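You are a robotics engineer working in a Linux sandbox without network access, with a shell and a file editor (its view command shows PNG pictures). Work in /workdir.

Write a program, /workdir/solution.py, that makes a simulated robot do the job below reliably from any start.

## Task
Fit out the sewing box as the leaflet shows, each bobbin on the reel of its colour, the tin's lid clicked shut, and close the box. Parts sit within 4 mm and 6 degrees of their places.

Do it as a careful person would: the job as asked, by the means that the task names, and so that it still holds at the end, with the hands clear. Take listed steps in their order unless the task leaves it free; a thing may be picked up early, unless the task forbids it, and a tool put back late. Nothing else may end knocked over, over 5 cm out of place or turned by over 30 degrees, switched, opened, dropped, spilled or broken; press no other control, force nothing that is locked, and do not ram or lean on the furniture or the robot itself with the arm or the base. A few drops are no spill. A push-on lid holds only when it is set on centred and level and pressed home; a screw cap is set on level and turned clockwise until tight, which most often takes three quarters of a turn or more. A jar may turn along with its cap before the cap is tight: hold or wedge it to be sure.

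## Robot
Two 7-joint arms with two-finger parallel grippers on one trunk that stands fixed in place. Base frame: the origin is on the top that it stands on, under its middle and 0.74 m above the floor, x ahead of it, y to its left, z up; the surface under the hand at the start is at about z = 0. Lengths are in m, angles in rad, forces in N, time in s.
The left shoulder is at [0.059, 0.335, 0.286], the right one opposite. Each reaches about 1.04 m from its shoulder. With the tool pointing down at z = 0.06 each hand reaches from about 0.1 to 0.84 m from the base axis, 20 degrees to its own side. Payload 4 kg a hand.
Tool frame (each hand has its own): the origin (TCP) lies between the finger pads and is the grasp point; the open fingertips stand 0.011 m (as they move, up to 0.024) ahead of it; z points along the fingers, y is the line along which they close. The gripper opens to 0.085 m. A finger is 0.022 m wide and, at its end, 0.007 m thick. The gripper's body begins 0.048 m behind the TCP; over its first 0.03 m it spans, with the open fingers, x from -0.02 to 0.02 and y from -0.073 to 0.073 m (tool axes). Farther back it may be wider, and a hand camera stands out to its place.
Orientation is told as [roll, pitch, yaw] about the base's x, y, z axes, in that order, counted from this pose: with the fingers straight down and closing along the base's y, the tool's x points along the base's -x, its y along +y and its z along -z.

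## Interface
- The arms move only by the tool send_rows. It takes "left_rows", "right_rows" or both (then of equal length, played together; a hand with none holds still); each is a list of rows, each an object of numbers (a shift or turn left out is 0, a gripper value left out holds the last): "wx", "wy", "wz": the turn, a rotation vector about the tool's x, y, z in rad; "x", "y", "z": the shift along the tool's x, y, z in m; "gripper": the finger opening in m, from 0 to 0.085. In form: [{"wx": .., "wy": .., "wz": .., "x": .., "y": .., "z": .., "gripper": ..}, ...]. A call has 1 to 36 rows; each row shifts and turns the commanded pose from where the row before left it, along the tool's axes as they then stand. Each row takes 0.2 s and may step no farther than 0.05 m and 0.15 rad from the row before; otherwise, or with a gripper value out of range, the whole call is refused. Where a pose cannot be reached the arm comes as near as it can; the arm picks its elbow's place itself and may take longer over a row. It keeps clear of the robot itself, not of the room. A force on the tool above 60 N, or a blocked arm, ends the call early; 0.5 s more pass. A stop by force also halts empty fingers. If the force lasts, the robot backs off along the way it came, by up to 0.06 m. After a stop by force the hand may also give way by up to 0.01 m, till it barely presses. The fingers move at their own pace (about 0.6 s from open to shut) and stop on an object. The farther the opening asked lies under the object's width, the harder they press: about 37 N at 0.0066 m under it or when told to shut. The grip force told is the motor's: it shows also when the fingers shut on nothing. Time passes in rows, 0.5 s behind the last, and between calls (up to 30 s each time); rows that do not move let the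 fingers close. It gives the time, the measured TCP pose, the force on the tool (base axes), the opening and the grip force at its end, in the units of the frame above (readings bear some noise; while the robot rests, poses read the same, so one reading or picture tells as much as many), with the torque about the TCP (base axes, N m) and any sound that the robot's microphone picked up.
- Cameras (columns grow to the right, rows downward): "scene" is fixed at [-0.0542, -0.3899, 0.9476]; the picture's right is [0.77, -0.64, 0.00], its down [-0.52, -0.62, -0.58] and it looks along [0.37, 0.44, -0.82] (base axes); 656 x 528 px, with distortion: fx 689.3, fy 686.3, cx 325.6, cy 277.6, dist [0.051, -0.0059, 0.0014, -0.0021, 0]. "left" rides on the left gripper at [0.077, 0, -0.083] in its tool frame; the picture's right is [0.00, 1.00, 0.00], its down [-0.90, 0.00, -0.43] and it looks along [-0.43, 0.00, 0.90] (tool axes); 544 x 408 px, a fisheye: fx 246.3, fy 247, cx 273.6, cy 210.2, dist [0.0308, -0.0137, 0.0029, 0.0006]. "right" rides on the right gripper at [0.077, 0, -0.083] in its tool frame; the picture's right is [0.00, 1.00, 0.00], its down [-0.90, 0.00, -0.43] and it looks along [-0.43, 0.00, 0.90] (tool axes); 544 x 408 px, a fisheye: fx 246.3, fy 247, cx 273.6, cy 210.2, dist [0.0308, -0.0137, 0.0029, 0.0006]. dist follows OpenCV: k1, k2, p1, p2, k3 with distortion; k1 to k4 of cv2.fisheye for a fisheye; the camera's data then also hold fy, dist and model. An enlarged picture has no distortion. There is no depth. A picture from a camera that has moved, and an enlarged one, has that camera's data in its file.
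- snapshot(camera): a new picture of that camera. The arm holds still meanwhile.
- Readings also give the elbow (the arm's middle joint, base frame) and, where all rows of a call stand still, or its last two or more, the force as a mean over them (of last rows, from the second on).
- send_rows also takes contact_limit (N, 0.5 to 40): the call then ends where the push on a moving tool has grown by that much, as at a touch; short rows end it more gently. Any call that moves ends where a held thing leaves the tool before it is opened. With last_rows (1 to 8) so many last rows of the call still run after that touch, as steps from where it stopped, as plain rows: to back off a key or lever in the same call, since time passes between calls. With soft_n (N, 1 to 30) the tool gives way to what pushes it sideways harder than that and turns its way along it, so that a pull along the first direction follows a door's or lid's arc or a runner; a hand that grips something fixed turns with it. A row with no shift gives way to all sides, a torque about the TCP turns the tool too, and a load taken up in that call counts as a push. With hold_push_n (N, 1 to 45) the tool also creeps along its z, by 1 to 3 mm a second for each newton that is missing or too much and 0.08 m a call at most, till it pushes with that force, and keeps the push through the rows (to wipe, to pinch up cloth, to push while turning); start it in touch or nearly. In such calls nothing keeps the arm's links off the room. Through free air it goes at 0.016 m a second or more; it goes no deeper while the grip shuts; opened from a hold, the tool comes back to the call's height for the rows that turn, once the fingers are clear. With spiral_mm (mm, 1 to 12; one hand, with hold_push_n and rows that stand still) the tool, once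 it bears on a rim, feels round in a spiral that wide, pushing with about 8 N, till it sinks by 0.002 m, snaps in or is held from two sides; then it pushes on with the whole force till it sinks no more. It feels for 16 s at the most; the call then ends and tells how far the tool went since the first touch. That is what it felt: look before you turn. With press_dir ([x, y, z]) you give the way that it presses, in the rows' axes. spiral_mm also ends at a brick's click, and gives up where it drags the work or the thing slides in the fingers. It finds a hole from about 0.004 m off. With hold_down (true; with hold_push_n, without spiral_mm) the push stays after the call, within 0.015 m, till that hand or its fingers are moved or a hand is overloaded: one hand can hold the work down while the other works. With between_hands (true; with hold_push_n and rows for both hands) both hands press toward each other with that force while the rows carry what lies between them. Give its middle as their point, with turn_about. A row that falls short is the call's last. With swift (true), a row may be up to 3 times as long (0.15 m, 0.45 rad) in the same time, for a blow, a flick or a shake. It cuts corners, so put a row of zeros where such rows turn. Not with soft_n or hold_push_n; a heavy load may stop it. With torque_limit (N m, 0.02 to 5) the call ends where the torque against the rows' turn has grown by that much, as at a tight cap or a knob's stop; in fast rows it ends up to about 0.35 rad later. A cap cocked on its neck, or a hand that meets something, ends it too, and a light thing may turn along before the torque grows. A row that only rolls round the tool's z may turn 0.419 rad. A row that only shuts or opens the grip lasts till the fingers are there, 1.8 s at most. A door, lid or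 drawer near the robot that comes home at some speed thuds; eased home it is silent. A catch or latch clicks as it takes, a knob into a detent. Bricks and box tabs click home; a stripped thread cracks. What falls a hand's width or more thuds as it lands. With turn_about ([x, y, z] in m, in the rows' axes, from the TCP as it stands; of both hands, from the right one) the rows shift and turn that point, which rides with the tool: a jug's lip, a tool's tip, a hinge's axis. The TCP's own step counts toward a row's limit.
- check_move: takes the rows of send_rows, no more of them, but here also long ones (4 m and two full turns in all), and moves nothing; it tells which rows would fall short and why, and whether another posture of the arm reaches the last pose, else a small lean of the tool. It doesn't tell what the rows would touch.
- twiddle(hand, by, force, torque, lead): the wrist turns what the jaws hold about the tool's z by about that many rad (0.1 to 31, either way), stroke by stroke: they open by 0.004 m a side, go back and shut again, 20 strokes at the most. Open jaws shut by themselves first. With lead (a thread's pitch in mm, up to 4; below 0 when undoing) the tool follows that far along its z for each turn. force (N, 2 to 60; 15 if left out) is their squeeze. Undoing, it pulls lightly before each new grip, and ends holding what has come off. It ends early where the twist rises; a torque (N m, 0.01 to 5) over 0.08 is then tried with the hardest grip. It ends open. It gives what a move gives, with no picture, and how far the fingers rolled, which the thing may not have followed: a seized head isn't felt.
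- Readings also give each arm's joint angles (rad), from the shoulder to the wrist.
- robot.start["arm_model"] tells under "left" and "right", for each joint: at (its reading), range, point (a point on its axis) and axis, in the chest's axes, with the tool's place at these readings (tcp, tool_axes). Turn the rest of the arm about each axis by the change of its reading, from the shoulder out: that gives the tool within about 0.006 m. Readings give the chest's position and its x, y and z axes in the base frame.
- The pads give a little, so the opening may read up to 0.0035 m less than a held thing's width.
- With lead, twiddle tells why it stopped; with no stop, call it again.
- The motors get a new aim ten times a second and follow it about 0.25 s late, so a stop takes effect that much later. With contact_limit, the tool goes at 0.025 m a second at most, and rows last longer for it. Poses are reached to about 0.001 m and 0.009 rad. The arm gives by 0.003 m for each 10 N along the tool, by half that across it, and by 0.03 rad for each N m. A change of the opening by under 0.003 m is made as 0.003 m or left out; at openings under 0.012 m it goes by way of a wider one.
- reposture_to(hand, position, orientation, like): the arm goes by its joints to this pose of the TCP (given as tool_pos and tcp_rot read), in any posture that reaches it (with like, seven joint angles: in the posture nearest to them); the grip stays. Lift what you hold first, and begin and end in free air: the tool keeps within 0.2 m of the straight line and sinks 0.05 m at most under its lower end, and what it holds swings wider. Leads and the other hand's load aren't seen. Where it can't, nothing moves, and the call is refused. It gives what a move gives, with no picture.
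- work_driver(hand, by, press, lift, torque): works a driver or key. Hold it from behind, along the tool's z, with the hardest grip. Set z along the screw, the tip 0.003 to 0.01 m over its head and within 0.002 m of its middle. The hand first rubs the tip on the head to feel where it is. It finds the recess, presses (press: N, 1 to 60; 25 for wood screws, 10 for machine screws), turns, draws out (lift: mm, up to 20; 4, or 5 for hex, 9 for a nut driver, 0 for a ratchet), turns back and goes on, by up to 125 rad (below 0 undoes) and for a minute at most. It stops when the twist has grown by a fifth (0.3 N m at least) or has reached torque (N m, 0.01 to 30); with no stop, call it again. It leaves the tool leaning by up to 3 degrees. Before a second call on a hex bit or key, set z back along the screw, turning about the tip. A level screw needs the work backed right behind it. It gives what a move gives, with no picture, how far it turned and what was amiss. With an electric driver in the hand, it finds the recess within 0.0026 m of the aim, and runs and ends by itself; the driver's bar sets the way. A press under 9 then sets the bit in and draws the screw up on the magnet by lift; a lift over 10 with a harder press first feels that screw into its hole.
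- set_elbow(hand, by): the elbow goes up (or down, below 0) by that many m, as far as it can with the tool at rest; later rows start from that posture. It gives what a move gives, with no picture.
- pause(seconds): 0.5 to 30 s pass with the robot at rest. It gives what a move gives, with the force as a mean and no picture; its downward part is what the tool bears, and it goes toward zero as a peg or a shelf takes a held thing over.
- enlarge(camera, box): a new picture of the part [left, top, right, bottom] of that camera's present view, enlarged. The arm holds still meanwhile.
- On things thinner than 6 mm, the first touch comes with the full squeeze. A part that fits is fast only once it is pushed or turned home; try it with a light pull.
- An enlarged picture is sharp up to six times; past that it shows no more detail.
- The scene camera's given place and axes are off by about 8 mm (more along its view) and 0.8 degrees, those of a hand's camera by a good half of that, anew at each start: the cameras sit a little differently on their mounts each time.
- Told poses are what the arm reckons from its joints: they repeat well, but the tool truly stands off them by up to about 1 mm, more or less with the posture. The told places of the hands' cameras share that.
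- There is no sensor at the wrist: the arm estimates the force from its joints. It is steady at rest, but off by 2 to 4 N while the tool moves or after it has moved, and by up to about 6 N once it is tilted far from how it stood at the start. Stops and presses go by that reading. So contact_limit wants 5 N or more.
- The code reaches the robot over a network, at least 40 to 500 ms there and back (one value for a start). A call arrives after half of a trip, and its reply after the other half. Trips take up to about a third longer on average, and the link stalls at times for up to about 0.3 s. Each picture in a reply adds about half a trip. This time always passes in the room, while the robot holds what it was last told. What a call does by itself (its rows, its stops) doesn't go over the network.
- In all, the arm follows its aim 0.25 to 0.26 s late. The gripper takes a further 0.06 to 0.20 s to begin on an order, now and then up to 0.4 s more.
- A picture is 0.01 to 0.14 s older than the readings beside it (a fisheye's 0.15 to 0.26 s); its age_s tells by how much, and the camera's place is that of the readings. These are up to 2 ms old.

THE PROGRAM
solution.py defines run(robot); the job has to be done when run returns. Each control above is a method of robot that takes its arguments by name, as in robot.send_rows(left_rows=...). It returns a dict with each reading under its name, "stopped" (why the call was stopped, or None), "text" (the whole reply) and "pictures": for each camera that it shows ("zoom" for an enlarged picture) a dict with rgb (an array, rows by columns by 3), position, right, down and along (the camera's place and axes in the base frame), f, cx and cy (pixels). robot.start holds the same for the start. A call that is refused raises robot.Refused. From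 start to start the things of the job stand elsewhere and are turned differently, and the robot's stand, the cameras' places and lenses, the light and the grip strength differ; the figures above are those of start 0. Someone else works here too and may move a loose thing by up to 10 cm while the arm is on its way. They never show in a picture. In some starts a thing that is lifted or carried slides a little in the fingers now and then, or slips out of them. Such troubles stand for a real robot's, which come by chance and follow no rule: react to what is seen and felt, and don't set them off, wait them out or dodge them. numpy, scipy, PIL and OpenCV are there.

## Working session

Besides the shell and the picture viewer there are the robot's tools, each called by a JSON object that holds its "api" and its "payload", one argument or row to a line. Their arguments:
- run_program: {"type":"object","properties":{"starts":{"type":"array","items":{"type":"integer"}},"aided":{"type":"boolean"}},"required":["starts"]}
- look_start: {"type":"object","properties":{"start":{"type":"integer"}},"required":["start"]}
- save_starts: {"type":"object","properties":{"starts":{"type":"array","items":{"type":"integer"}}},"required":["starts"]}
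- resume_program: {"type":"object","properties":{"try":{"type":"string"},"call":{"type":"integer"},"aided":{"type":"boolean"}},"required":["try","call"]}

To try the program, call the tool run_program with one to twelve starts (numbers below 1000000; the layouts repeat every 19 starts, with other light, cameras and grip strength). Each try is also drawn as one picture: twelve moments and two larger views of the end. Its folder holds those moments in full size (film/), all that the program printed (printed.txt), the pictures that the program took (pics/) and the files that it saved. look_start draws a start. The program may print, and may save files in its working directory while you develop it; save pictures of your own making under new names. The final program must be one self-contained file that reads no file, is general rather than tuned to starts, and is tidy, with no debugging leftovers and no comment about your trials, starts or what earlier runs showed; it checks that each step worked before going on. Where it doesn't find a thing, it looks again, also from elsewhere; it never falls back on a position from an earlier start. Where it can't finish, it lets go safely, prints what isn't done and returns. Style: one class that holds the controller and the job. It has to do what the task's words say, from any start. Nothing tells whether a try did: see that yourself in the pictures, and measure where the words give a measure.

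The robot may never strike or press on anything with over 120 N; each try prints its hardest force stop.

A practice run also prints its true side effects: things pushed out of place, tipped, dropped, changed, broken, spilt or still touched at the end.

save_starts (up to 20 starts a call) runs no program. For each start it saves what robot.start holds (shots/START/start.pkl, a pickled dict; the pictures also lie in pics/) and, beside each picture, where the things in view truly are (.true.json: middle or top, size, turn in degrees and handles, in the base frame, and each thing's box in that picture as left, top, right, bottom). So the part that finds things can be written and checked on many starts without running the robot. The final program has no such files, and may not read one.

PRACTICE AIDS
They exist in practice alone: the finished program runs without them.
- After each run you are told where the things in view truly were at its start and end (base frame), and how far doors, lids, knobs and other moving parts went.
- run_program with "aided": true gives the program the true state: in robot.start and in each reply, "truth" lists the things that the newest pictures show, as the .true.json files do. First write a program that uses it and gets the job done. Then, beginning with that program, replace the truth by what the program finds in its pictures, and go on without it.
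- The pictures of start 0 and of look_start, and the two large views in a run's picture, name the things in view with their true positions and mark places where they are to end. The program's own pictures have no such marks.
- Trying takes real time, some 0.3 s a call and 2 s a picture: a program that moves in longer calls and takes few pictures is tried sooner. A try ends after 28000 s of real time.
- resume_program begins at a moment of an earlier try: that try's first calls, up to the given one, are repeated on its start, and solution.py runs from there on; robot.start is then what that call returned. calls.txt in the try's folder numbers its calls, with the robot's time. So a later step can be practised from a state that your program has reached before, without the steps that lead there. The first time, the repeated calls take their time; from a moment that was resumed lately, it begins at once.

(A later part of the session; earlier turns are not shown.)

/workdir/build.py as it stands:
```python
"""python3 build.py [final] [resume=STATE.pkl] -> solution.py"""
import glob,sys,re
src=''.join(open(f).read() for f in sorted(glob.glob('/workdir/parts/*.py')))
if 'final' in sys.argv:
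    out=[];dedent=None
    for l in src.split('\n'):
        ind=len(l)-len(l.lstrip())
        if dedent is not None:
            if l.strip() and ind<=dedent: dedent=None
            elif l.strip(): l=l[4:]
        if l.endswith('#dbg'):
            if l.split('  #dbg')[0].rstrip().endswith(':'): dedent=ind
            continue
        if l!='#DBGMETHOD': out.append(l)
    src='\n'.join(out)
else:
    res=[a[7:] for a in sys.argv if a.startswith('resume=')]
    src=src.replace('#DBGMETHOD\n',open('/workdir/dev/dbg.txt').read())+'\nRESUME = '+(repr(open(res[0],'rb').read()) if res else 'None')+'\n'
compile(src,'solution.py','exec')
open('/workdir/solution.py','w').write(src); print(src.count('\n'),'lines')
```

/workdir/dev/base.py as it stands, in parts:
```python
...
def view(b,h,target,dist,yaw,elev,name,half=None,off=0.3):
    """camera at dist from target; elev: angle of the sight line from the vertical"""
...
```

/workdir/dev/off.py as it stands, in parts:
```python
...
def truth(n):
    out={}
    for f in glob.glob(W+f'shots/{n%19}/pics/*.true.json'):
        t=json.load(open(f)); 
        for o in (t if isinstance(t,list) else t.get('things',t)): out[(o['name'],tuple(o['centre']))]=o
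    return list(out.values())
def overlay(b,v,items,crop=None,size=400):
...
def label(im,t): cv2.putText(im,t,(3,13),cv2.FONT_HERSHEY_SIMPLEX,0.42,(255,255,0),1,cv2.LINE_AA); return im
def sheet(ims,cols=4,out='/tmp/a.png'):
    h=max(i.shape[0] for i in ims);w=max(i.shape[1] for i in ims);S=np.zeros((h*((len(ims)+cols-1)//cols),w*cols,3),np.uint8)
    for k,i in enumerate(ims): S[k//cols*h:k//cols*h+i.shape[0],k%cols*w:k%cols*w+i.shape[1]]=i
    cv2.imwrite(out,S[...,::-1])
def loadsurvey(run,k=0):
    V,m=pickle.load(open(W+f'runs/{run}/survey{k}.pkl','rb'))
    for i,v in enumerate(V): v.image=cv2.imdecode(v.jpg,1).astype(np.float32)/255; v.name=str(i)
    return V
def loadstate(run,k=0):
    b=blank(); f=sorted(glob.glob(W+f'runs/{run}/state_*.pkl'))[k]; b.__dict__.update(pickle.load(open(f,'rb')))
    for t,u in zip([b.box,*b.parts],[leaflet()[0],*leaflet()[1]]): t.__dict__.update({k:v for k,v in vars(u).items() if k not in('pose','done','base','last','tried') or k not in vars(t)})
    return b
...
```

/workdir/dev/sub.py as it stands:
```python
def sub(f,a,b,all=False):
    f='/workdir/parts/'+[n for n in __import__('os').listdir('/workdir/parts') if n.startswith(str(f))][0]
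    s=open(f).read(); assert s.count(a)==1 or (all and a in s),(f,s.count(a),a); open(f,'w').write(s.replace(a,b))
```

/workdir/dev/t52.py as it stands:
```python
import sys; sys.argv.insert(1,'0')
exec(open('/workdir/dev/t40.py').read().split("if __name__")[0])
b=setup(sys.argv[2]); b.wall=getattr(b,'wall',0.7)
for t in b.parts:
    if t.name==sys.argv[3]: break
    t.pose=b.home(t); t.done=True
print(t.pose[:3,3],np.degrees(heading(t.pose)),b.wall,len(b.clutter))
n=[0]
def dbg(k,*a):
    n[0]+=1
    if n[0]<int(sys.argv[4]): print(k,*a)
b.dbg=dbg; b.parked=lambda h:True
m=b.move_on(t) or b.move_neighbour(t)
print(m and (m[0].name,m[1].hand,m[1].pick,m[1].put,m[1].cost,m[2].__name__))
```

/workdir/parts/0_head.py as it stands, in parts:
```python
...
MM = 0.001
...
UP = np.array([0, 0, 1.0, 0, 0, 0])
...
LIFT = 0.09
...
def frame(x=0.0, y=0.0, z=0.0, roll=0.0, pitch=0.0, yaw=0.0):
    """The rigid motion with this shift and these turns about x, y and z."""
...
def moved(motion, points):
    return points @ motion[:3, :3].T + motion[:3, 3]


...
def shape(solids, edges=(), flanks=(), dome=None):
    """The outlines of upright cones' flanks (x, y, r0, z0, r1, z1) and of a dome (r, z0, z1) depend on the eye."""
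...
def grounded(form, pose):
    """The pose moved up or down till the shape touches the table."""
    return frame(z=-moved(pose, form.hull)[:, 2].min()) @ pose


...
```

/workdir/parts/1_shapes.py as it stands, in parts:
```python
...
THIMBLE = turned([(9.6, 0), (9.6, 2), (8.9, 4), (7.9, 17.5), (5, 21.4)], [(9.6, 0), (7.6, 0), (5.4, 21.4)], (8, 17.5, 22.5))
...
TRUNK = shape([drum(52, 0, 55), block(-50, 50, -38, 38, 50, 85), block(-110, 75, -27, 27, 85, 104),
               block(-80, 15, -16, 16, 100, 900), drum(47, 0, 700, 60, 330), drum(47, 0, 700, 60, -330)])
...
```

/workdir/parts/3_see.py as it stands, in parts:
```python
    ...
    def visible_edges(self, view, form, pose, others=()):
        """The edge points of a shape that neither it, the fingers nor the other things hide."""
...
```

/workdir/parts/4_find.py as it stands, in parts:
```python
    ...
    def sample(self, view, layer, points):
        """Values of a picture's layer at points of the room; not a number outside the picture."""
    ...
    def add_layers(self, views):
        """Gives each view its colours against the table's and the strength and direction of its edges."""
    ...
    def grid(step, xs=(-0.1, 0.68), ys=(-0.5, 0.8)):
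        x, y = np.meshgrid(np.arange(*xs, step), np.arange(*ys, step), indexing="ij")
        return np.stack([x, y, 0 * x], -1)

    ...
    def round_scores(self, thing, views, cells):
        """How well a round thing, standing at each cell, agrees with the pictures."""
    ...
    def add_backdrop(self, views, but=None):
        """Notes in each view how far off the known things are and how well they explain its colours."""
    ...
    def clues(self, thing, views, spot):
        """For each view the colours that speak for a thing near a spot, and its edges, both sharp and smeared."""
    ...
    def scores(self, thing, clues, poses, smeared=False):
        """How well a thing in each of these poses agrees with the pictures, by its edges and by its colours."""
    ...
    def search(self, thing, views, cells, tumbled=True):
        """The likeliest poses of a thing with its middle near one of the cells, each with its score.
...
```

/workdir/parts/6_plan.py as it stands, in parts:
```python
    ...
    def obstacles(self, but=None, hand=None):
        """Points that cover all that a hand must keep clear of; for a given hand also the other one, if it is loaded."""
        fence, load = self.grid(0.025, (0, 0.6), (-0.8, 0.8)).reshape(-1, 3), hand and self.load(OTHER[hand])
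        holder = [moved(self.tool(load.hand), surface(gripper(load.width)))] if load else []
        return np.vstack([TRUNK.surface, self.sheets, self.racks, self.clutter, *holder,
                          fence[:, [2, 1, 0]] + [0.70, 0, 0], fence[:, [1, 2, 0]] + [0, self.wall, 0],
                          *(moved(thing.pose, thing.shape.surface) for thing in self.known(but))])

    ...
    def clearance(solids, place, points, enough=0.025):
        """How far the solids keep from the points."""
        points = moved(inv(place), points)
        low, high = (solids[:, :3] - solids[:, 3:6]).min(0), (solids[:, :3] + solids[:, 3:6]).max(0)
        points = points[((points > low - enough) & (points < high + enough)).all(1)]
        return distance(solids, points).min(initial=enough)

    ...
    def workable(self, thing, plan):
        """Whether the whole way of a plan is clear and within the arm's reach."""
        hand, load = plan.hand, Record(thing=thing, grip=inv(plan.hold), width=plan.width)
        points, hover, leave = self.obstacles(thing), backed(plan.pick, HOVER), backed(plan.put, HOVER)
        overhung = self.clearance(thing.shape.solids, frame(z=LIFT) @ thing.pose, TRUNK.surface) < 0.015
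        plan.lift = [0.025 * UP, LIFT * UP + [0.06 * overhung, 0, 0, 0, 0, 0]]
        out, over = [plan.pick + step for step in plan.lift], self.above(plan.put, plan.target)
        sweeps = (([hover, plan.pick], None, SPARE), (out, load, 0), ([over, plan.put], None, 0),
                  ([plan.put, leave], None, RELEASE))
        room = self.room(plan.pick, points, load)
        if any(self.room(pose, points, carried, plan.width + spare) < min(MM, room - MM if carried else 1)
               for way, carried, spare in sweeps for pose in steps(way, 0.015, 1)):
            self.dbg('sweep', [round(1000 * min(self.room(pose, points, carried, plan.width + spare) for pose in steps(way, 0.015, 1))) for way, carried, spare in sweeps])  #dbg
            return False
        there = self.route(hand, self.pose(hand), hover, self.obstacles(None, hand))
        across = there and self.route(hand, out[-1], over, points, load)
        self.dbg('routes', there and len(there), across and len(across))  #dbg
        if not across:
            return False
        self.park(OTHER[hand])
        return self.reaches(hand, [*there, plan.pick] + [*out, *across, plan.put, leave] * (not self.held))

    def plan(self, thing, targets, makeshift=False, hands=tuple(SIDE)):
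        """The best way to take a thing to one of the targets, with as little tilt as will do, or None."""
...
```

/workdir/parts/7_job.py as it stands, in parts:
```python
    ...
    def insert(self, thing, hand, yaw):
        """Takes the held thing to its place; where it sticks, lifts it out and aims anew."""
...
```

```bash
cd /workdir && cat >> dev/t52.py <<'EOF'
for z in (0,0.025,0.05,0.09):
    print(z,{k:round(1000*b.clearance(t.shape.solids,frame(z=z)@t.pose,p),1) for k,p in dict(trunk=TRUNK.surface,sheets=b.sheets,racks=b.racks,clutter=b.clutter,all=b.obstacles(t)).items()})
s=b.sheets; print(s[(s[:,1]>0.4)].min(0),s[(s[:,1]>0.4)].max(0))
EOF
python3 dev/t52.py 017_start6 "box lid" 0; ls runs/017_start6/film | head -3
```

```text
[0.16 0.5  0.  ] 97.10497536592031 0.7 3892
None
0 {'trunk': np.float64(15.0), 'sheets': np.float64(25.0), 'racks': np.float64(25.0), 'clutter': np.float64(18.0), 'all': np.float64(15.0)}
0.025 {'trunk': np.float64(15.0), 'sheets': np.float64(25.0), 'racks': np.float64(25.0), 'clutter': np.float64(18.0), 'all': np.float64(15.0)}
0.05 {'trunk': np.float64(15.0), 'sheets': np.float64(25.0), 'racks': np.float64(25.0), 'clutter': np.float64(18.4), 'all': np.float64(15.0)}
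0.09 {'trunk': np.float64(15.0), 'sheets': np.float64(25.0), 'racks': np.float64(25.0), 'clutter': np.float64(25.0), 'all': np.float64(15.0)}
00_0s.png
01_40s.png
02_120s.pngTraceback (most recent call last):
  File "/workdir/dev/t52.py", line 17, in <module>
    s=b.sheets; print(s[(s[:,1]>0.4)].min(0),s[(s[:,1]>0.4)].max(0))
                      ~~~~~~~~~~~~~~~~~~~^^^
    return umr_minimum(a, axis, None, out, keepdims, initial, where)
ValueError: zero-size array to reduction operation minimum which has no identity
```

{"api": "look_start", "payload": {
  "start": 6
}}

```text
time: 0.0
left_tool_pos: [0.5353, 0.0945, 0.27]
left_tcp_rot: [0.002, 0.0, -0.002]
left_ft_force: [0.0, 0.0, 0.0]
left_wrist_torque: [0.0, 0.0, 0.0]
left_gripper_width: 0.0851
left_grip_force: 0.0
left_joint angles: [0.159, 0.625, -0.571, 1.201, 0.326, 1.407, 2.447]
left_elbow: [0.3011, 0.2979, 0.629]
right_tool_pos: [0.4926, -0.2297, 0.3029]
right_tcp_rot: [0.0, -0.002, 0.0]
right_ft_force: [0.0, 0.0, 0.0]
right_wrist_torque: [0.0, 0.0, 0.0]
right_gripper_width: 0.0851
right_grip_force: 0.1
right_joint angles: [-0.386, 0.501, -0.988, 1.442, 0.419, 1.419, 2.534]
right_elbow: [0.24, -0.4122, 0.6571]
chest position: [-0.0001, -0.0002, 0.2856]
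chest axes: [[1.0, -0.0004, 0.0], [0.0004, 1.0, 0.0], [0.0, 0.0, 1.0]]
pictures: runs/023_start6/pics/000_scene.png, runs/023_start6/pics/000_right.png, runs/023_start6/pics/000_left.png
```

```bash
cd /workdir && cat > /tmp/e.py <<'EOF'
import sys; sys.path.insert(0,'dev')
from sub import sub
sub(6,'''        overhung = self.clearance(thing.shape.solids, frame(z=LIFT) @ thing.pose, TRUNK.surface) < 0.015
        plan.lift = [0.025 * UP, LIFT * UP + [0.06 * overhung, 0, 0, 0, 0, 0]]
''','''        trunk = [self.clearance(thing.shape.solids, frame(z=z) @ thing.pose, TRUNK.surface) for z in (0, LIFT)]
        overhung = trunk[1] < min(0.012, trunk[0] - 0.003)
        plan.lift = [0.025 * UP, LIFT * UP + [0.06 * overhung, 0, 0, 0, 0, 0]]
''')
EOF
python3 /tmp/e.py; sed -i '$d' dev/t52.py; sed -i '$d' dev/t52.py; sed -i '$d' dev/t52.py; python3 dev/t52.py 017_start6 "box lid" 0;python3 dev/t52.py 021_start23 "button tin" 0; python3 build.py; rm -rf runs/023_start6; for r in runs/00* runs/01[0-6]*; do rm -rf $r/pics $r/f[0-9]*.jpg; done; df -h /workdir | tail -1
```

```text
[0.16 0.5  0.  ] 97.10497536592031 0.7 3892
('box lid', 'left', array([ 0.16,  0.5 ,  0.1 ,  0.  , -0.25,  3.27]), array([ 0.28,  0.18,  0.13,  0.  , -0.25,  1.63]), np.float64(2.072208065912105), 'put')
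[ 0.09 -0.01  0.  ] 0.0 0.7180875556700352 3881
('button tin', 'left', array([ 0.09, -0.01,  0.04,  0.  , -0.5 ,  2.88]), array([ 0.25,  0.1 ,  0.05,  0.  , -0.5 ,  1.05]), np.float64(3.380554952146419), 'put')
1862 lines
/dev/vda        252G  4.5G   77G   6% /
```

{"api": "run_program", "payload": {
  "starts": [37,38,40,41,42,44]
}}

```text
start 37: the program ran to its end; ended at 1264 s after 721 calls; force stops 0; side effects: none; picture: runs/024_start37/film.png
truly, at the start (base frame, m): sewing box middle [0.271, 0.202, 0.018], turned -89.0 degrees; long divider middle [0.442, 0.455, 0.026], turned -88.0 degrees; short divider middle [0.408, 0.454, 0.026], turned -88.0 degrees; short divider middle [0.374, 0.453, 0.026], turned -88.0 degrees; peg rail middle [0.352, -0.069, 0.034], turned -92.0 degrees; cotton reel middle [0.431, 0.059, 0.022], turned -123.0 degrees; full bobbin middle [0.413, -0.224, 0.006], turned 1.0 degrees; cotton reel middle [0.203, -0.162, 0.022], turned -55.0 degrees; full bobbin middle [0.03, -0.089, 0.006], turned -162.0 degrees; cotton reel middle [0.251, -0.002, 0.022], turned -49.0 degrees; full bobbin middle [0.207, -0.067, 0.006], turned 28.0 degrees; cotton reel middle [0.161, -0.032, 0.022], turned 5.0 degrees; full bobbin middle [0.611, -0.13, 0.006], turned -180.0 degrees; cotton reel middle [0.278, -0.233, 0.022], turned 52.0 degrees; full bobbin middle [0.077, 0.071, 0.006], turned -56.0 degrees; felt pincushion middle [0.447, 0.231, 0.018], turned -31.0 degrees
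truly, at the end (base frame, m): sewing box middle [0.271, 0.201, 0.018], turned -89.0 degrees; long divider middle [0.279, 0.201, 0.028], turned -89.0 degrees; short divider middle [0.24, 0.241, 0.028], turned 1.0 degrees; short divider middle [0.242, 0.16, 0.028], turned 1.0 degrees; peg rail middle [0.32, 0.202, 0.042], turned -89.0 degrees; cotton reel middle [0.319, 0.291, 0.038], turned -108.0 degrees; full bobbin middle [0.319, 0.292, 0.066], turned 107.0 degrees; cotton reel middle [0.32, 0.246, 0.038], turned -84.0 degrees; cotton reel middle [0.32, 0.201, 0.038], turned -19.0 degrees; full bobbin middle [0.32, 0.202, 0.066], turned 28.0 degrees; cotton reel middle [0.321, 0.156, 0.038], turned 51.0 degrees; full bobbin middle [0.321, 0.157, 0.066], turned -142.0 degrees; cotton reel middle [0.321, 0.111, 0.038], turned 37.0 degrees; full bobbin middle [0.321, 0.112, 0.066], turned -100.0 degrees; felt pincushion middle [0.233, 0.282, 0.026], turned -75.0 degrees; steel thimble middle [0.215, 0.2, 0.019], turned -21.0 degrees
At 400 s: the right short divider has slipped out of the fingers
At 1095 s: the right arm fell short of its goal
At 1146 s: the box lid has slipped out of the fingers
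The job is done.

start 38: the program ran to its end; ended at 1061 s after 639 calls; force stops 0; side effects: none; picture: runs/024_start38/film.png
truly, at the start (base frame, m): sewing box middle [0.285, 0.185, 0.018], turned -90.0 degrees; long divider middle [0.484, 0.49, 0.026], turned -87.0 degrees; short divider middle [0.45, 0.488, 0.026], turned -87.0 degrees; short divider middle [0.416, 0.486, 0.026], turned -87.0 degrees; peg rail middle [0.357, -0.114, 0.034], turned -93.0 degrees; cotton reel middle [0.433, -0.042, 0.022], turned 144.0 degrees; full bobbin middle [0.287, -0.342, 0.006], turned -38.0 degrees; cotton reel middle [0.425, 0.159, 0.022], turned -18.0 degrees; full bobbin middle [0.13, -0.125, 0.006], turned -11.0 degrees; cotton reel middle [0.244, -0.145, 0.022], turned -136.0 degrees; full bobbin middle [0.229, 0.01, 0.006], turned 88.0 degrees; cotton reel middle [0.109, 0.167, 0.022], turned -173.0 degrees; full bobbin middle [0.455, -0.102, 0.006], turned 33.0 degrees; cotton reel middle [0.43, 0.107, 0.022], turned 127.0 degrees; full bobbin middle [0.28, 0.351, 0.006], turned -77.0 degrees; felt pincushion middle [0.434, 0.356, 0.018], turned -89.0 degrees
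truly, at the end (base frame, m): sewing box middle [0.285, 0.186, 0.018], turned -90.0 degrees; long divider middle [0.293, 0.185, 0.028], turned -90.0 degrees; short divider middle [0.254, 0.226, 0.028], turned 0.0 degrees; short divider middle [0.254, 0.145, 0.028], turned 0.0 degrees; peg rail middle [0.333, 0.185, 0.042], turned -90.0 degrees; cotton reel middle [0.333, 0.275, 0.038], turned 143.0 degrees; full bobbin middle [0.334, 0.275, 0.066], turned -69.0 degrees; cotton reel middle [0.333, 0.23, 0.038], turned -18.0 degrees; full bobbin middle [0.333, 0.23, 0.066], turned 4.0 degrees; cotton reel middle [0.333, 0.185, 0.038], turned -121.0 degrees; full bobbin middle [0.333, 0.185, 0.066], turned 88.0 degrees; cotton reel middle [0.333, 0.141, 0.038], turned 142.0 degrees; full bobbin middle [0.333, 0.141, 0.066], turned 32.0 degrees; cotton reel middle [0.333, 0.095, 0.038], turned 141.0 degrees; full bobbin middle [0.332, 0.096, 0.066], turned -63.0 degrees; felt pincushion middle [0.247, 0.269, 0.026], turned 165.0 degrees
The job is done.

start 40: the program ran to its end; ended at 1045 s after 611 calls; force stops 0; side effects: none; picture: runs/024_start40/film.png
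truly, at the start (base frame, m): sewing box middle [0.28, 0.189, 0.018], turned -94.0 degrees; long divider middle [0.437, 0.501, 0.026], turned -98.0 degrees; short divider middle [0.403, 0.506, 0.026], turned -98.0 degrees; short divider middle [0.369, 0.511, 0.026], turned -98.0 degrees; peg rail middle [0.361, -0.123, 0.034], turned -88.0 degrees; cotton reel middle [0.223, -0.085, 0.022], turned 49.0 degrees; full bobbin middle [0.113, 0.19, 0.006], turned 38.0 degrees; cotton reel middle [0.445, 0.225, 0.022], turned -52.0 degrees; full bobbin middle [0.16, -0.182, 0.006], turned 87.0 degrees; cotton reel middle [0.095, -0.047, 0.022], turned 157.0 degrees; full bobbin middle [0.502, -0.045, 0.006], turned 161.0 degrees; cotton reel middle [0.43, 0.066, 0.022], turned 100.0 degrees; full bobbin middle [0.055, -0.119, 0.006], turned 28.0 degrees; cotton reel middle [0.451, -0.083, 0.022], turned 21.0 degrees; full bobbin middle [0.255, -0.037, 0.006], turned 165.0 degrees; felt pincushion middle [0.488, 0.133, 0.018], turned -80.0 degrees
truly, at the end (base frame, m): sewing box middle [0.281, 0.189, 0.018], turned -94.0 degrees; long divider middle [0.289, 0.188, 0.028], turned -94.0 degrees; short divider middle [0.253, 0.231, 0.028], turned -4.0 degrees; short divider middle [0.248, 0.15, 0.028], turned -4.0 degrees; peg rail middle [0.33, 0.186, 0.042], turned -94.0 degrees; cotton reel middle [0.335, 0.275, 0.038], turned 61.0 degrees; full bobbin middle [0.336, 0.276, 0.066], turned 94.0 degrees; cotton reel middle [0.333, 0.231, 0.038], turned -56.0 degrees; full bobbin middle [0.333, 0.23, 0.066], turned 83.0 degrees; cotton reel middle [0.33, 0.186, 0.038], turned 138.0 degrees; full bobbin middle [0.331, 0.186, 0.066], turned -142.0 degrees; cotton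 reel middle [0.327, 0.141, 0.038], turned 111.0 degrees; full bobbin middle [0.327, 0.141, 0.066], turned 39.0 degrees; cotton reel middle [0.324, 0.096, 0.038], turned 17.0 degrees; full bobbin middle [0.324, 0.096, 0.066], turned 163.0 degrees; felt pincushion middle [0.251, 0.272, 0.026], turned -98.0 degrees
The job is done.

start 41: the program ran to its end; ended at 1387 s after 781 calls; force stops 0; side effects: none; picture: runs/024_start41/film.png
truly, at the start (base frame, m): sewing box middle [0.285, 0.185, 0.018], turned -90.0 degrees; long divider middle [0.507, 0.425, 0.026], turned -91.0 degrees; short divider middle [0.473, 0.425, 0.026], turned -91.0 degrees; short divider middle [0.439, 0.426, 0.026], turned -91.0 degrees; peg rail middle [0.33, -0.091, 0.034], turned -90.0 degrees; cotton reel middle [0.113, 0.163, 0.022], turned 53.0 degrees; full bobbin middle [0.264, -0.142, 0.006], turned 143.0 degrees; cotton reel middle [0.418, 0.142, 0.022], turned -37.0 degrees; full bobbin middle [0.461, -0.107, 0.006], turned -27.0 degrees; cotton reel middle [0.515, -0.182, 0.022], turned -171.0 degrees; full bobbin middle [0.196, 0.017, 0.006], turned 120.0 degrees; cotton reel middle [0.201, -0.223, 0.022], turned 54.0 degrees; full bobbin middle [0.266, -0.09, 0.006], turned -151.0 degrees; cotton reel middle [0.019, -0.174, 0.022], turned 133.0 degrees; full bobbin middle [0.164, 0.239, 0.006], turned 167.0 degrees; felt pincushion middle [0.452, 0.263, 0.018], turned -108.0 degrees
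truly, at the end (base frame, m): sewing box middle [0.285, 0.187, 0.018], turned -90.0 degrees; long divider middle [0.293, 0.187, 0.028], turned -90.0 degrees; short divider middle [0.255, 0.148, 0.028], turned 0.0 degrees; short divider middle [0.255, 0.227, 0.028], turned 0.0 degrees; peg rail middle [0.334, 0.188, 0.042], turned -90.0 degrees; full bobbin middle [0.334, 0.278, 0.066], turned 158.0 degrees; cotton reel middle [0.334, 0.234, 0.038], turned -7.0 degrees; full bobbin middle [0.334, 0.233, 0.066], turned -31.0 degrees; cotton reel middle [0.334, 0.188, 0.038], turned -143.0 degrees; full bobbin middle [0.334, 0.188, 0.066], turned 119.0 degrees; cotton reel middle [0.333, 0.142, 0.038], turned 113.0 degrees; full bobbin middle [0.333, 0.143, 0.066], turned -152.0 degrees; full bobbin middle [0.333, 0.098, 0.066], turned 172.0 degrees; felt pincushion middle [0.248, 0.271, 0.026], turned 165.0 degrees; steel thimble middle [0.229, 0.188, 0.019], turned -49.0 degrees; needle case middle [0.265, 0.188, 0.037], turned -34.0 degrees
At 929 s: the needle case has slipped out of the fingers
At 1106 s: the thimble isn't where it was
The job is done.

start 42: the program ran to its end; ended at 1116 s after 659 calls; force stops 0; side effects: none; picture: runs/024_start42/film.png
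truly, at the start (base frame, m): sewing box middle [0.285, 0.185, 0.018], turned -90.0 degrees; long divider middle [0.455, 0.418, 0.026], turned -79.0 degrees; short divider middle [0.422, 0.412, 0.026], turned -79.0 degrees; short divider middle [0.389, 0.405, 0.026], turned -79.0 degrees; peg rail middle [0.354, -0.094, 0.034], turned -89.0 degrees; cotton reel middle [0.214, -0.135, 0.022], turned 177.0 degrees; full bobbin middle [0.141, 0.055, 0.006], turned 5.0 degrees; cotton reel middle [0.27, -0.14, 0.022], turned -154.0 degrees; full bobbin middle [0.48, 0.072, 0.006], turned 139.0 degrees; cotton reel middle [0.223, -0.2, 0.022], turned -35.0 degrees; full bobbin middle [0.175, -0.222, 0.006], turned 82.0 degrees; cotton reel middle [0.08, -0.136, 0.022], turned 62.0 degrees; full bobbin middle [0.132, -0.253, 0.006], turned -62.0 degrees; cotton reel middle [0.278, -0.235, 0.022], turned -178.0 degrees; full bobbin middle [0.1, 0.18, 0.006], turned -30.0 degrees; felt pincushion middle [0.438, 0.141, 0.018], turned -9.0 degrees
truly, at the end (base frame, m): sewing box middle [0.285, 0.186, 0.018], turned -90.0 degrees; long divider middle [0.293, 0.186, 0.028], turned -90.0 degrees; short divider middle [0.255, 0.145, 0.028], turned 0.0 degrees; short divider middle [0.255, 0.226, 0.028], turned 0.0 degrees; peg rail middle [0.333, 0.186, 0.042], turned -90.0 degrees; cotton reel middle [0.332, 0.276, 0.038], turned -168.0 degrees; full bobbin middle [0.333, 0.276, 0.066], turned 35.0 degrees; cotton reel middle [0.333, 0.231, 0.038], turned -154.0 degrees; full bobbin middle [0.333, 0.231, 0.066], turned 139.0 degrees; cotton reel middle [0.333, 0.186, 0.038], turned 9.0 degrees; full bobbin middle [0.333, 0.186, 0.066], turned 82.0 degrees; cotton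 reel middle [0.332, 0.141, 0.038], turned 122.0 degrees; full bobbin middle [0.332, 0.141, 0.066], turned -154.0 degrees; cotton reel middle [0.332, 0.096, 0.038], turned -164.0 degrees; full bobbin middle [0.332, 0.096, 0.066], turned -15.0 degrees; felt pincushion middle [0.248, 0.266, 0.026], turned 36.0 degrees
The job is done.

start 44: the program ran to its end; ended at 5815 s after 3238 calls; force stops 0; side effects: none; picture: runs/024_start44/film.png
truly, at the start (base frame, m): sewing box middle [0.28, 0.181, 0.018], turned -87.0 degrees; long divider middle [0.496, 0.365, 0.026], turned -92.0 degrees; short divider middle [0.462, 0.367, 0.026], turned -92.0 degrees; short divider middle [0.428, 0.368, 0.026], turned -92.0 degrees; peg rail middle [0.335, -0.09, 0.034], turned -88.0 degrees; cotton reel middle [0.095, 0.189, 0.022], turned 40.0 degrees; full bobbin middle [0.459, -0.177, 0.006], turned -178.0 degrees; cotton reel middle [0.438, 0.223, 0.022], turned -173.0 degrees; full bobbin middle [0.45, -0.004, 0.006], turned 50.0 degrees; cotton reel middle [0.072, -0.193, 0.022], turned -162.0 degrees; full bobbin middle [0.059, 0.062, 0.006], turned -13.0 degrees; cotton reel middle [0.527, -0.179, 0.022], turned -96.0 degrees; full bobbin middle [0.186, -0.19, 0.006], turned -124.0 degrees; cotton reel middle [0.262, -0.058, 0.022], turned -46.0 degrees; full bobbin middle [0.399, -0.054, 0.006], turned 147.0 degrees; felt pincushion middle [0.459, 0.145, 0.018], turned -141.0 degrees
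truly, at the end (base frame, m): sewing box middle [0.28, 0.182, 0.018], turned -87.0 degrees; long divider middle [0.288, 0.182, 0.028], turned -87.0 degrees; short divider middle [0.252, 0.14, 0.028], turned 3.0 degrees; short divider middle [0.247, 0.22, 0.028], turned 3.0 degrees; peg rail middle [0.328, 0.185, 0.042], turned -87.0 degrees; cotton reel middle [0.322, 0.275, 0.038], turned -32.0 degrees; full bobbin middle [0.322, 0.274, 0.066], turned -170.0 degrees; cotton reel middle [0.325, 0.23, 0.038], turned -171.0 degrees; full bobbin middle [0.325, 0.229, 0.066], turned 44.0 degrees; cotton reel middle [0.327, 0.184, 0.038], turned 127.0 degrees; full bobbin middle [0.328, 0.185, 0.066], turned -1.0 degrees; cotton reel middle [0.33, 0.14, 0.038], turned -32.0 degrees; full bobbin middle [0.331, 0.139, 0.066], turned -126.0 degrees; cotton reel middle [0.333, 0.094, 0.038], turned -27.0 degrees; full bobbin middle [0.333, 0.095, 0.066], turned 150.0 degrees; felt pincushion middle [0.459, 0.145, 0.018], turned -141.0 degrees
At 666 s: the yellow reel isn't between the fingers
At 1564 s: the thimble is not to be seen
At 1908 s: the thimble is not to be seen
At 2244 s: the thimble is not to be seen
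At 2573 s: the thimble is not to be seen
At 2900 s: the thimble is not to be seen
At 3217 s: the thimble is not to be seen
At 3539 s: the thimble is not to be seen
At 3863 s: the thimble is not to be seen
At 4186 s: the thimble is not to be seen
At 4504 s: the thimble is not to be seen
At 4825 s: the thimble is not to be seen
At 5141 s: the thimble is not to be seen
At 5469 s: the thimble is not to be seen
At 5790 s: the thimble is not to be seen
Not in place: thimble, pincushion, button tin, tin lid, box lid
```

```bash
cd /workdir; grep -n "thimble" runs/024_start44/log.txt | cut -c1-150 | head -40; python3 - <<'EOF'
import sys; sys.path.insert(0,'dev')
from off import *
for o in truth(6):
    if 'thimble' in o['name'] or 'needle' in o['name'] or 'tin' in o['name']: print(o['name'],o['centre'])
EOF
```

```text
90:  round thimble 0.25 0.25 [0.1401 0.1947]
170:  examined thimble 0.09 0.19 [0.56] 0.16 204 False [124. 192.   8.] 1.7
171:  examined thimble 0.09 0.23 [0.55] 0.2 294 False [117. 190.   9.] 1.5
172:  examined thimble 0.07 0.15 [0.56] 0.13 230 False [136. 194.   7.] 1.73
173:  examined thimble 0.07 0.12 [0.6] 0.11 215 False [137. 190.  13.] 0.4
174:  examined thimble 0.07 0.13 [0.6] 0.12 190 False [131. 188.  13.] 1.28
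175:  guess thimble 0.38 [387. 273.   9.] 1.65
187:  examined thimble 0.08 0.18 [0.55] 0.16 234 False [386. 262.  13.] 2.1
188:  examined thimble 0.08 0.15 [0.55] 0.13 237 False [386. 280.  13.] 2.07
189:  examined thimble 0.07 0.12 [0.58] 0.1 234 False [387. 264.   7.] 1.55
190:  examined thimble 0.07 0.15 [0.55] 0.13 218 False [389. 239.   9.] 1.6
191:  examined thimble 0.07 0.15 [0.52] 0.13 254 False [386. 248.  10.] 1.92
192:  guess thimble 0.37 [386. 286.  10.] 1.57
193:  guess thimble 0.37 [386. 273.  10.] 1.58
194:  guess thimble 0.36 [385. 296.  10.] 1.53
202:  examined thimble 0.08 0.15 [0.39] 0.12 220 False [379. 294.  12.] 1.35
203:  examined thimble 0.08 0.15 [0.59] 0.14 280 False [384. 279.   8.] 1.95
204:  examined thimble 0.08 0.14 [0.59] 0.12 240 False [383. 290.   9.] 1.91
205:  examined thimble 0.07 0.25 [0.54] 0.21 279 False [383. 302.   8.] 2.18
206:  examined thimble 0.07 0.14 [0.53] 0.12 257 False [376. 309.   8.] 1.74
207:  guess thimble 0.36 [386. 284.   9.] 1.69
208:  guess thimble 0.36 [391. 188.   9.] 1.65
217:  examined thimble 0.08 0.25 [0.53] 0.21 275 False [390. 181.  13.] 2.11
218:  examined thimble 0.08 0.18 [0.54] 0.15 244 False [390. 194.  14.] 2.11
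219:  examined thimble 0.08 0.25 [0.58] 0.22 278 False [390. 212.  15.] 2.11
220:  examined thimble 0.08 0.13 [0.58] 0.12 222 False [390. 213.   8.] 1.57
221:  examined thimble 0.08 0.16 [0.55] 0.14 252 False [390. 174.  11.] 1.96
222:  guess thimble 0.36 [389. 209.  10.] 1.57
223:  guess thimble 0.35 [392. 155.   9.] 1.62
224:  guess thimble 0.35 [390. 194.  10.] 1.57
1098:=== thimble t=1251.7 real=1716
1135:  guess thimble 0.32 [389. 236.  11.] 1.61
1146:  examined thimble 0.09 0.15 [0.56] 0.13 199 False [386. 208.  11.] 1.09
1147:  examined thimble 0.09 0.16 [0.57] 0.14 189 False [385. 236.  13.] 1.21
1148:  examined thimble 0.08 0.2 [0.56] 0.17 198 False [384. 258.  12.] 1.16
1149:  examined thimble 0.08 0.16 [0.55] 0.14 181 False [385. 223.  13.] 1.22
1150:  examined thimble 0.08 0.17 [0.49] 0.14 276 False [386. 229.  15.] 2.04
1151:  guess thimble 0.32 [389. 232.   9.] 1.67
1152:  guess thimble 0.31 [385. 263.   9.] 1.67
1160:  examined thimble 0.08 0.23 [0.57] 0.2 211 False [383. 243.  11.] 1.84
```

```bash
cd /workdir && grep -h "round thimble\|plan thimble" runs/01*_start6/log.txt | cut -c1-150; grep -h "round " runs/024_start44/log.txt | cut -c1-60 | paste - - ; grep -c "guess thimble" runs/024_start44/log.txt;  grep "guess thimble" runs/024_start44/log.txt | sed 's/[][]//g' | awk '{print int($4/40)*40, int($5/60)*60}' | sort | uniq -c | sort -rn | head -12; ls runs/024_start44/film
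```

```text
  round thimble 0.33 0.31 [0.1394 0.1949]
  plan thimble right [0.139 0.195 0.035 0.    0.    0.   ] [0.224 0.177 0.043 0.    0.    0.058] 1.95 0.0054
  round thimble 0.27 0.25 [0.1395 0.194 ]
  plan thimble right [ 0.166 -0.062  0.035  0.     0.    -4.039] [ 0.226  0.178  0.043  0.     0.    -3.343] 1.6
  round pincushion 0.91 0.16 [0.4587 0.1447]	  round yellow reel 0.88 0.2 [0.4392 0.2231]
  round purple reel 0.82 0.2 [ 0.2626 -0.0579]	  round red reel 0.76 0.06 [0.096  0.1887]
  round button tin 0.65 0.05 [ 0.4202 -0.1212]	  round needle case 0.65 0.47 [0.104  0.0448]
  round green reel 0.64 0.01 [ 0.0726 -0.1931]	  round blue reel 0.62 0.07 [ 0.5277 -0.1783]
  round tin lid 0.62 0.25 [ 0.3012 -0.2882]	  round blue bobbin 0.49 0.36 [ 0.1867 -0.1895]
  round red bobbin 0.4 0.26 [ 0.4592 -0.177 ]	  round purple bobbin 0.39 0.23 [ 0.3999 -0.0541]
  round green bobbin 0.3 0.19 [0.059  0.0621]	  round yellow bobbin 0.29 0.13 [ 0.4506 -0.0037]
  round thimble 0.25 0.25 [0.1401 0.1947]	
289
    132 360 180
     91 360 240
     58 360 120
      7 360 60
      1 360 300
00_0s.png
01_83s.png
02_268s.png
03_541s.png
04_1025s.png
05_1408s.png
06_2157s.png
07_2945s.png
08_3633s.png
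09_4247s.png
10_5218s.png
11_5815s.png
```

```bash
cd /workdir && cat > dev/t53.py <<'EOF'
import sys; sys.path.insert(0,'dev')
from off import *
run=sys.argv[1]; b=loadstate(run,0); V=loadsurvey(run,int(sys.argv[4]) if sys.argv[4:] else 0); b.add_layers(V)
t=[p for p in b.parts if p.name=='thimble'][0]; t.pose=None
p=frame(float(sys.argv[2]),float(sys.argv[3]))
cells=(b.grid(0.001,(-0.006,0.0061),(-0.006,0.0061))+p[:3,3]).reshape(-1,3)
s=b.round_scores(t,V,cells); print(s.max(),cells[s.argmax()]); p=frame(*cells[s.argmax()])
ims=[]
for v in V:
    if len(b.visible_edges(v,THIMBLE,p))>20:
        ims.append(label(overlay(b,v,[(THIMBLE,p,[])],crop=25,size=220),v.name+v.hand[0]+' %.2f'%b.round_scores(t,[v,v],p[None,:3,3])[0]))
sheet(ims,6)
b.add_backdrop(V,t); c=b.clues(t,V,p[:3,3]); print(b.scores(t,c,p[None]).ravel(),b.scores(t,c,p[None],True).ravel())
q=grounded(THIMBLE,frame(0.387,0.273,yaw=np.pi/2)@frame(pitch=np.pi/2)@frame(*-THIMBLE.middle)); print(b.scores(t,c,q[None]).ravel())
EOF
python3 dev/t53.py 024_start44 0.166 -0.062
```

```text
0.25109428 [ 0.171 -0.059  0.   ]
[0.22317865 0.7356765 ] [0.22938238 0.7356765 ]
[0.01397274 0.87057267]
```

View /tmp/a.png

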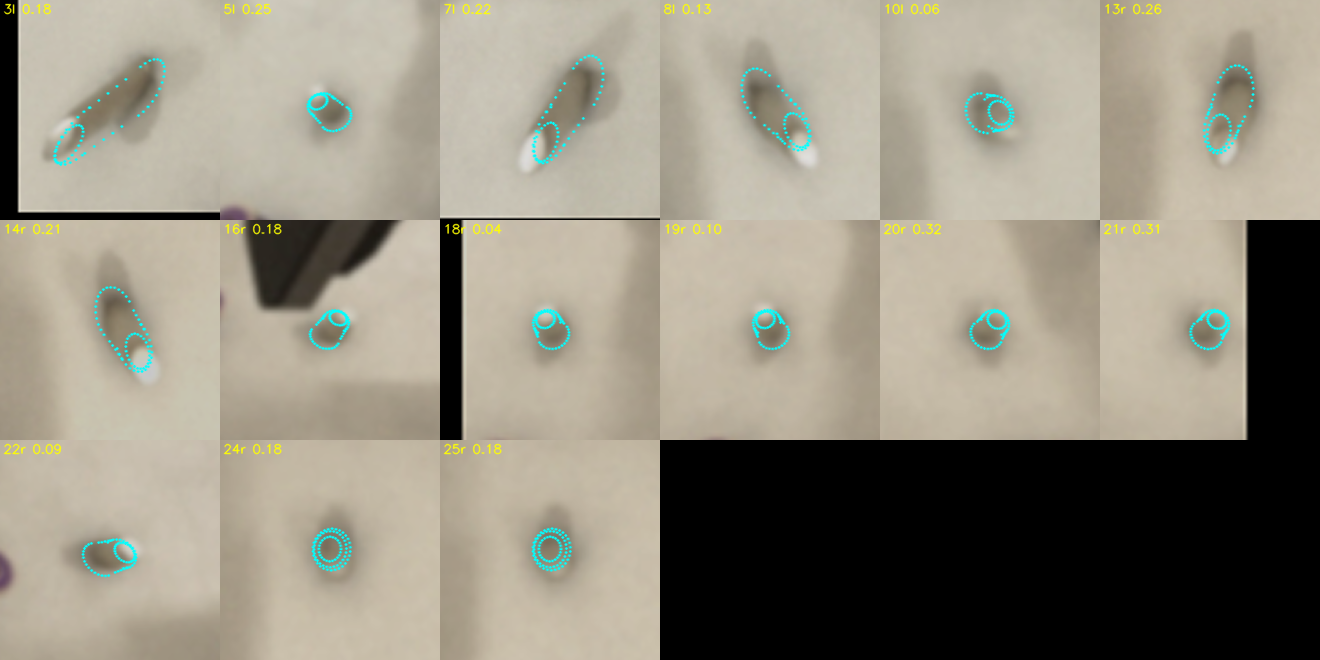

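```bash
cd /workdir && cat > dev/t54.py <<'EOF'
import sys; sys.path.insert(0,'dev')
from off import *
# rank of the true place in a whole-table search, and margins of the round finder
for run in sys.argv[2:]:
    b=loadstate(run,0); b.dbg=lambda *a:None; V=loadsurvey(run,0); b.add_layers(V); out=[]
    for name in sys.argv[1].split(','):
        t=[p for p in b.parts if p.name==name][0]
        true=t.pose if t.pose is not None else (frame(0.166,-0.062) if name=='thimble' else None)
        if true is None: continue
        t.pose=None; t.vain=[]
        cells=b.grid(4*MM).reshape(-1,3); cells=cells[cKDTree(b.sheets[:,:2]).query(cells[:,:2],distance_upper_bound=0.01)[0]>0.008]
        b.add_backdrop(V,t); cells=np.vstack([cells+[0,0,z] for z in (0.006,0.02,0.04,0.06)])
        G=b.search(t,V,cells); d=[norm((moved(g,t.shape.middle)-true[:3,3])[:2])<0.015 for s,g in G]
        good=max([0]+[s for (s,g),k in zip(G,d) if k]); bad=max([(0,None)]+[(s,g) for (s,g),k in zip(G,d) if not k],key=lambda x:x[0])
        out.append(f'{name[:8]} {good:.2f}/{bad[0]:.2f}'+(str(np.round(bad[1][:2,3],2)) if bad[0]>0.8*good else ''))
        t.pose=true
    print(run,*out,flush=True)
EOF
R="024_start44 024_start37 024_start38 024_start41 021_start23 021_start26 021_start29 021_start30"
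(python3 dev/t54.py "thimble,yellow bobbin" $R > /tmp/old.txt &) ; sleep 3
cat > /tmp/e.py <<'EOF'
import sys; sys.path.insert(0,'dev')
from sub import sub
sub(4,'''            slant = clue.slants[int(smeared)][row[:, :count], column[:, :count]]
            edge = -(slant * way ** 2).real / (abs(way) ** 2 + 1e-12)
            colour = np.float32(clue.colours[row[:, count:], column[:, count:], coat[sight]])
            share = free.mean(1)
            means = np.array([(edge * free[:, :count]).mean(1), (colour * free[:, count:]).mean(1)])
''','''            slant = clue.slants[int(smeared)][row[:, :count], column[:, :count]]
            colour = np.float32(clue.colours[row[:, count:], column[:, count:], coat[sight]])
            share = free.mean(1)
            means = np.array([self.all_round(slant * free[:, :count], way), (colour * free[:, count:]).mean(1)])
''')
sub(4,'''    def flat_candidates(''','''    @staticmethod
    def all_round(slants, ways):
        """How well a picture's edges follow outlines that run these ways; it counts less if they do one way only."""
        ways = ways ** 2 / (abs(ways) ** 2 + 1e-12)
        follow = -(slants * ways).real
        return follow.mean(1) - 0.8 * abs((follow * ways).mean(1) - follow.mean(1) * ways.mean(1))

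    def flat_candidates(''')
sub(4,'''            support[seen] = -(self.sample(view, view.slant, spots[:, :len(edges)])
                              * along ** 2 / (abs(along) ** 2 + 1e-12)).real.mean(1)
''','''            support[seen] = self.all_round(self.sample(view, view.slant, spots[:, :len(edges)]), along)
''')
EOF
python3 /tmp/e.py; python3 dev/t54.py "thimble,yellow bobbin" $R > /tmp/new.txt; sleep 5; paste /tmp/old.txt /tmp/new.txt
```

```text
024_start44 thimble 0.00/0.37[0.4  0.27] yellow b 0.39/0.23	024_start44 thimble 0.28/0.19 yellow b 0.33/0.18
024_start37 thimble 0.00/0.32[0.37 0.16] yellow b 0.23/0.18	024_start37 thimble 0.17/0.17[0.5  0.42] yellow b 0.18/0.13
024_start38 thimble 0.00/0.33[0.4  0.21] yellow b 0.32/0.21	024_start38 thimble 0.27/0.17 yellow b 0.25/0.16
024_start41 thimble 0.00/0.34[0.41 0.19] yellow b 0.29/0.17	024_start41 thimble 0.26/0.18 yellow b 0.23/0.14
021_start23 thimble 0.00/0.34[0.41 0.28] yellow b 0.40/0.21	021_start23 thimble 0.21/0.15 yellow b 0.34/0.17
021_start26 thimble 0.00/0.34[0.42 0.31] yellow b 0.35/0.19	021_start26 thimble 0.23/0.20[0.55 0.42] yellow b 0.27/0.15
021_start29 thimble 0.00/0.32[0.38 0.16] yellow b 0.36/0.21	021_start29 thimble 0.29/0.17 yellow b 0.31/0.17
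021_start30 thimble 0.00/0.32[0.37 0.46] yellow b 0.38/0.26	021_start30 thimble 0.27/0.19 yellow b 0.31/0.23
```

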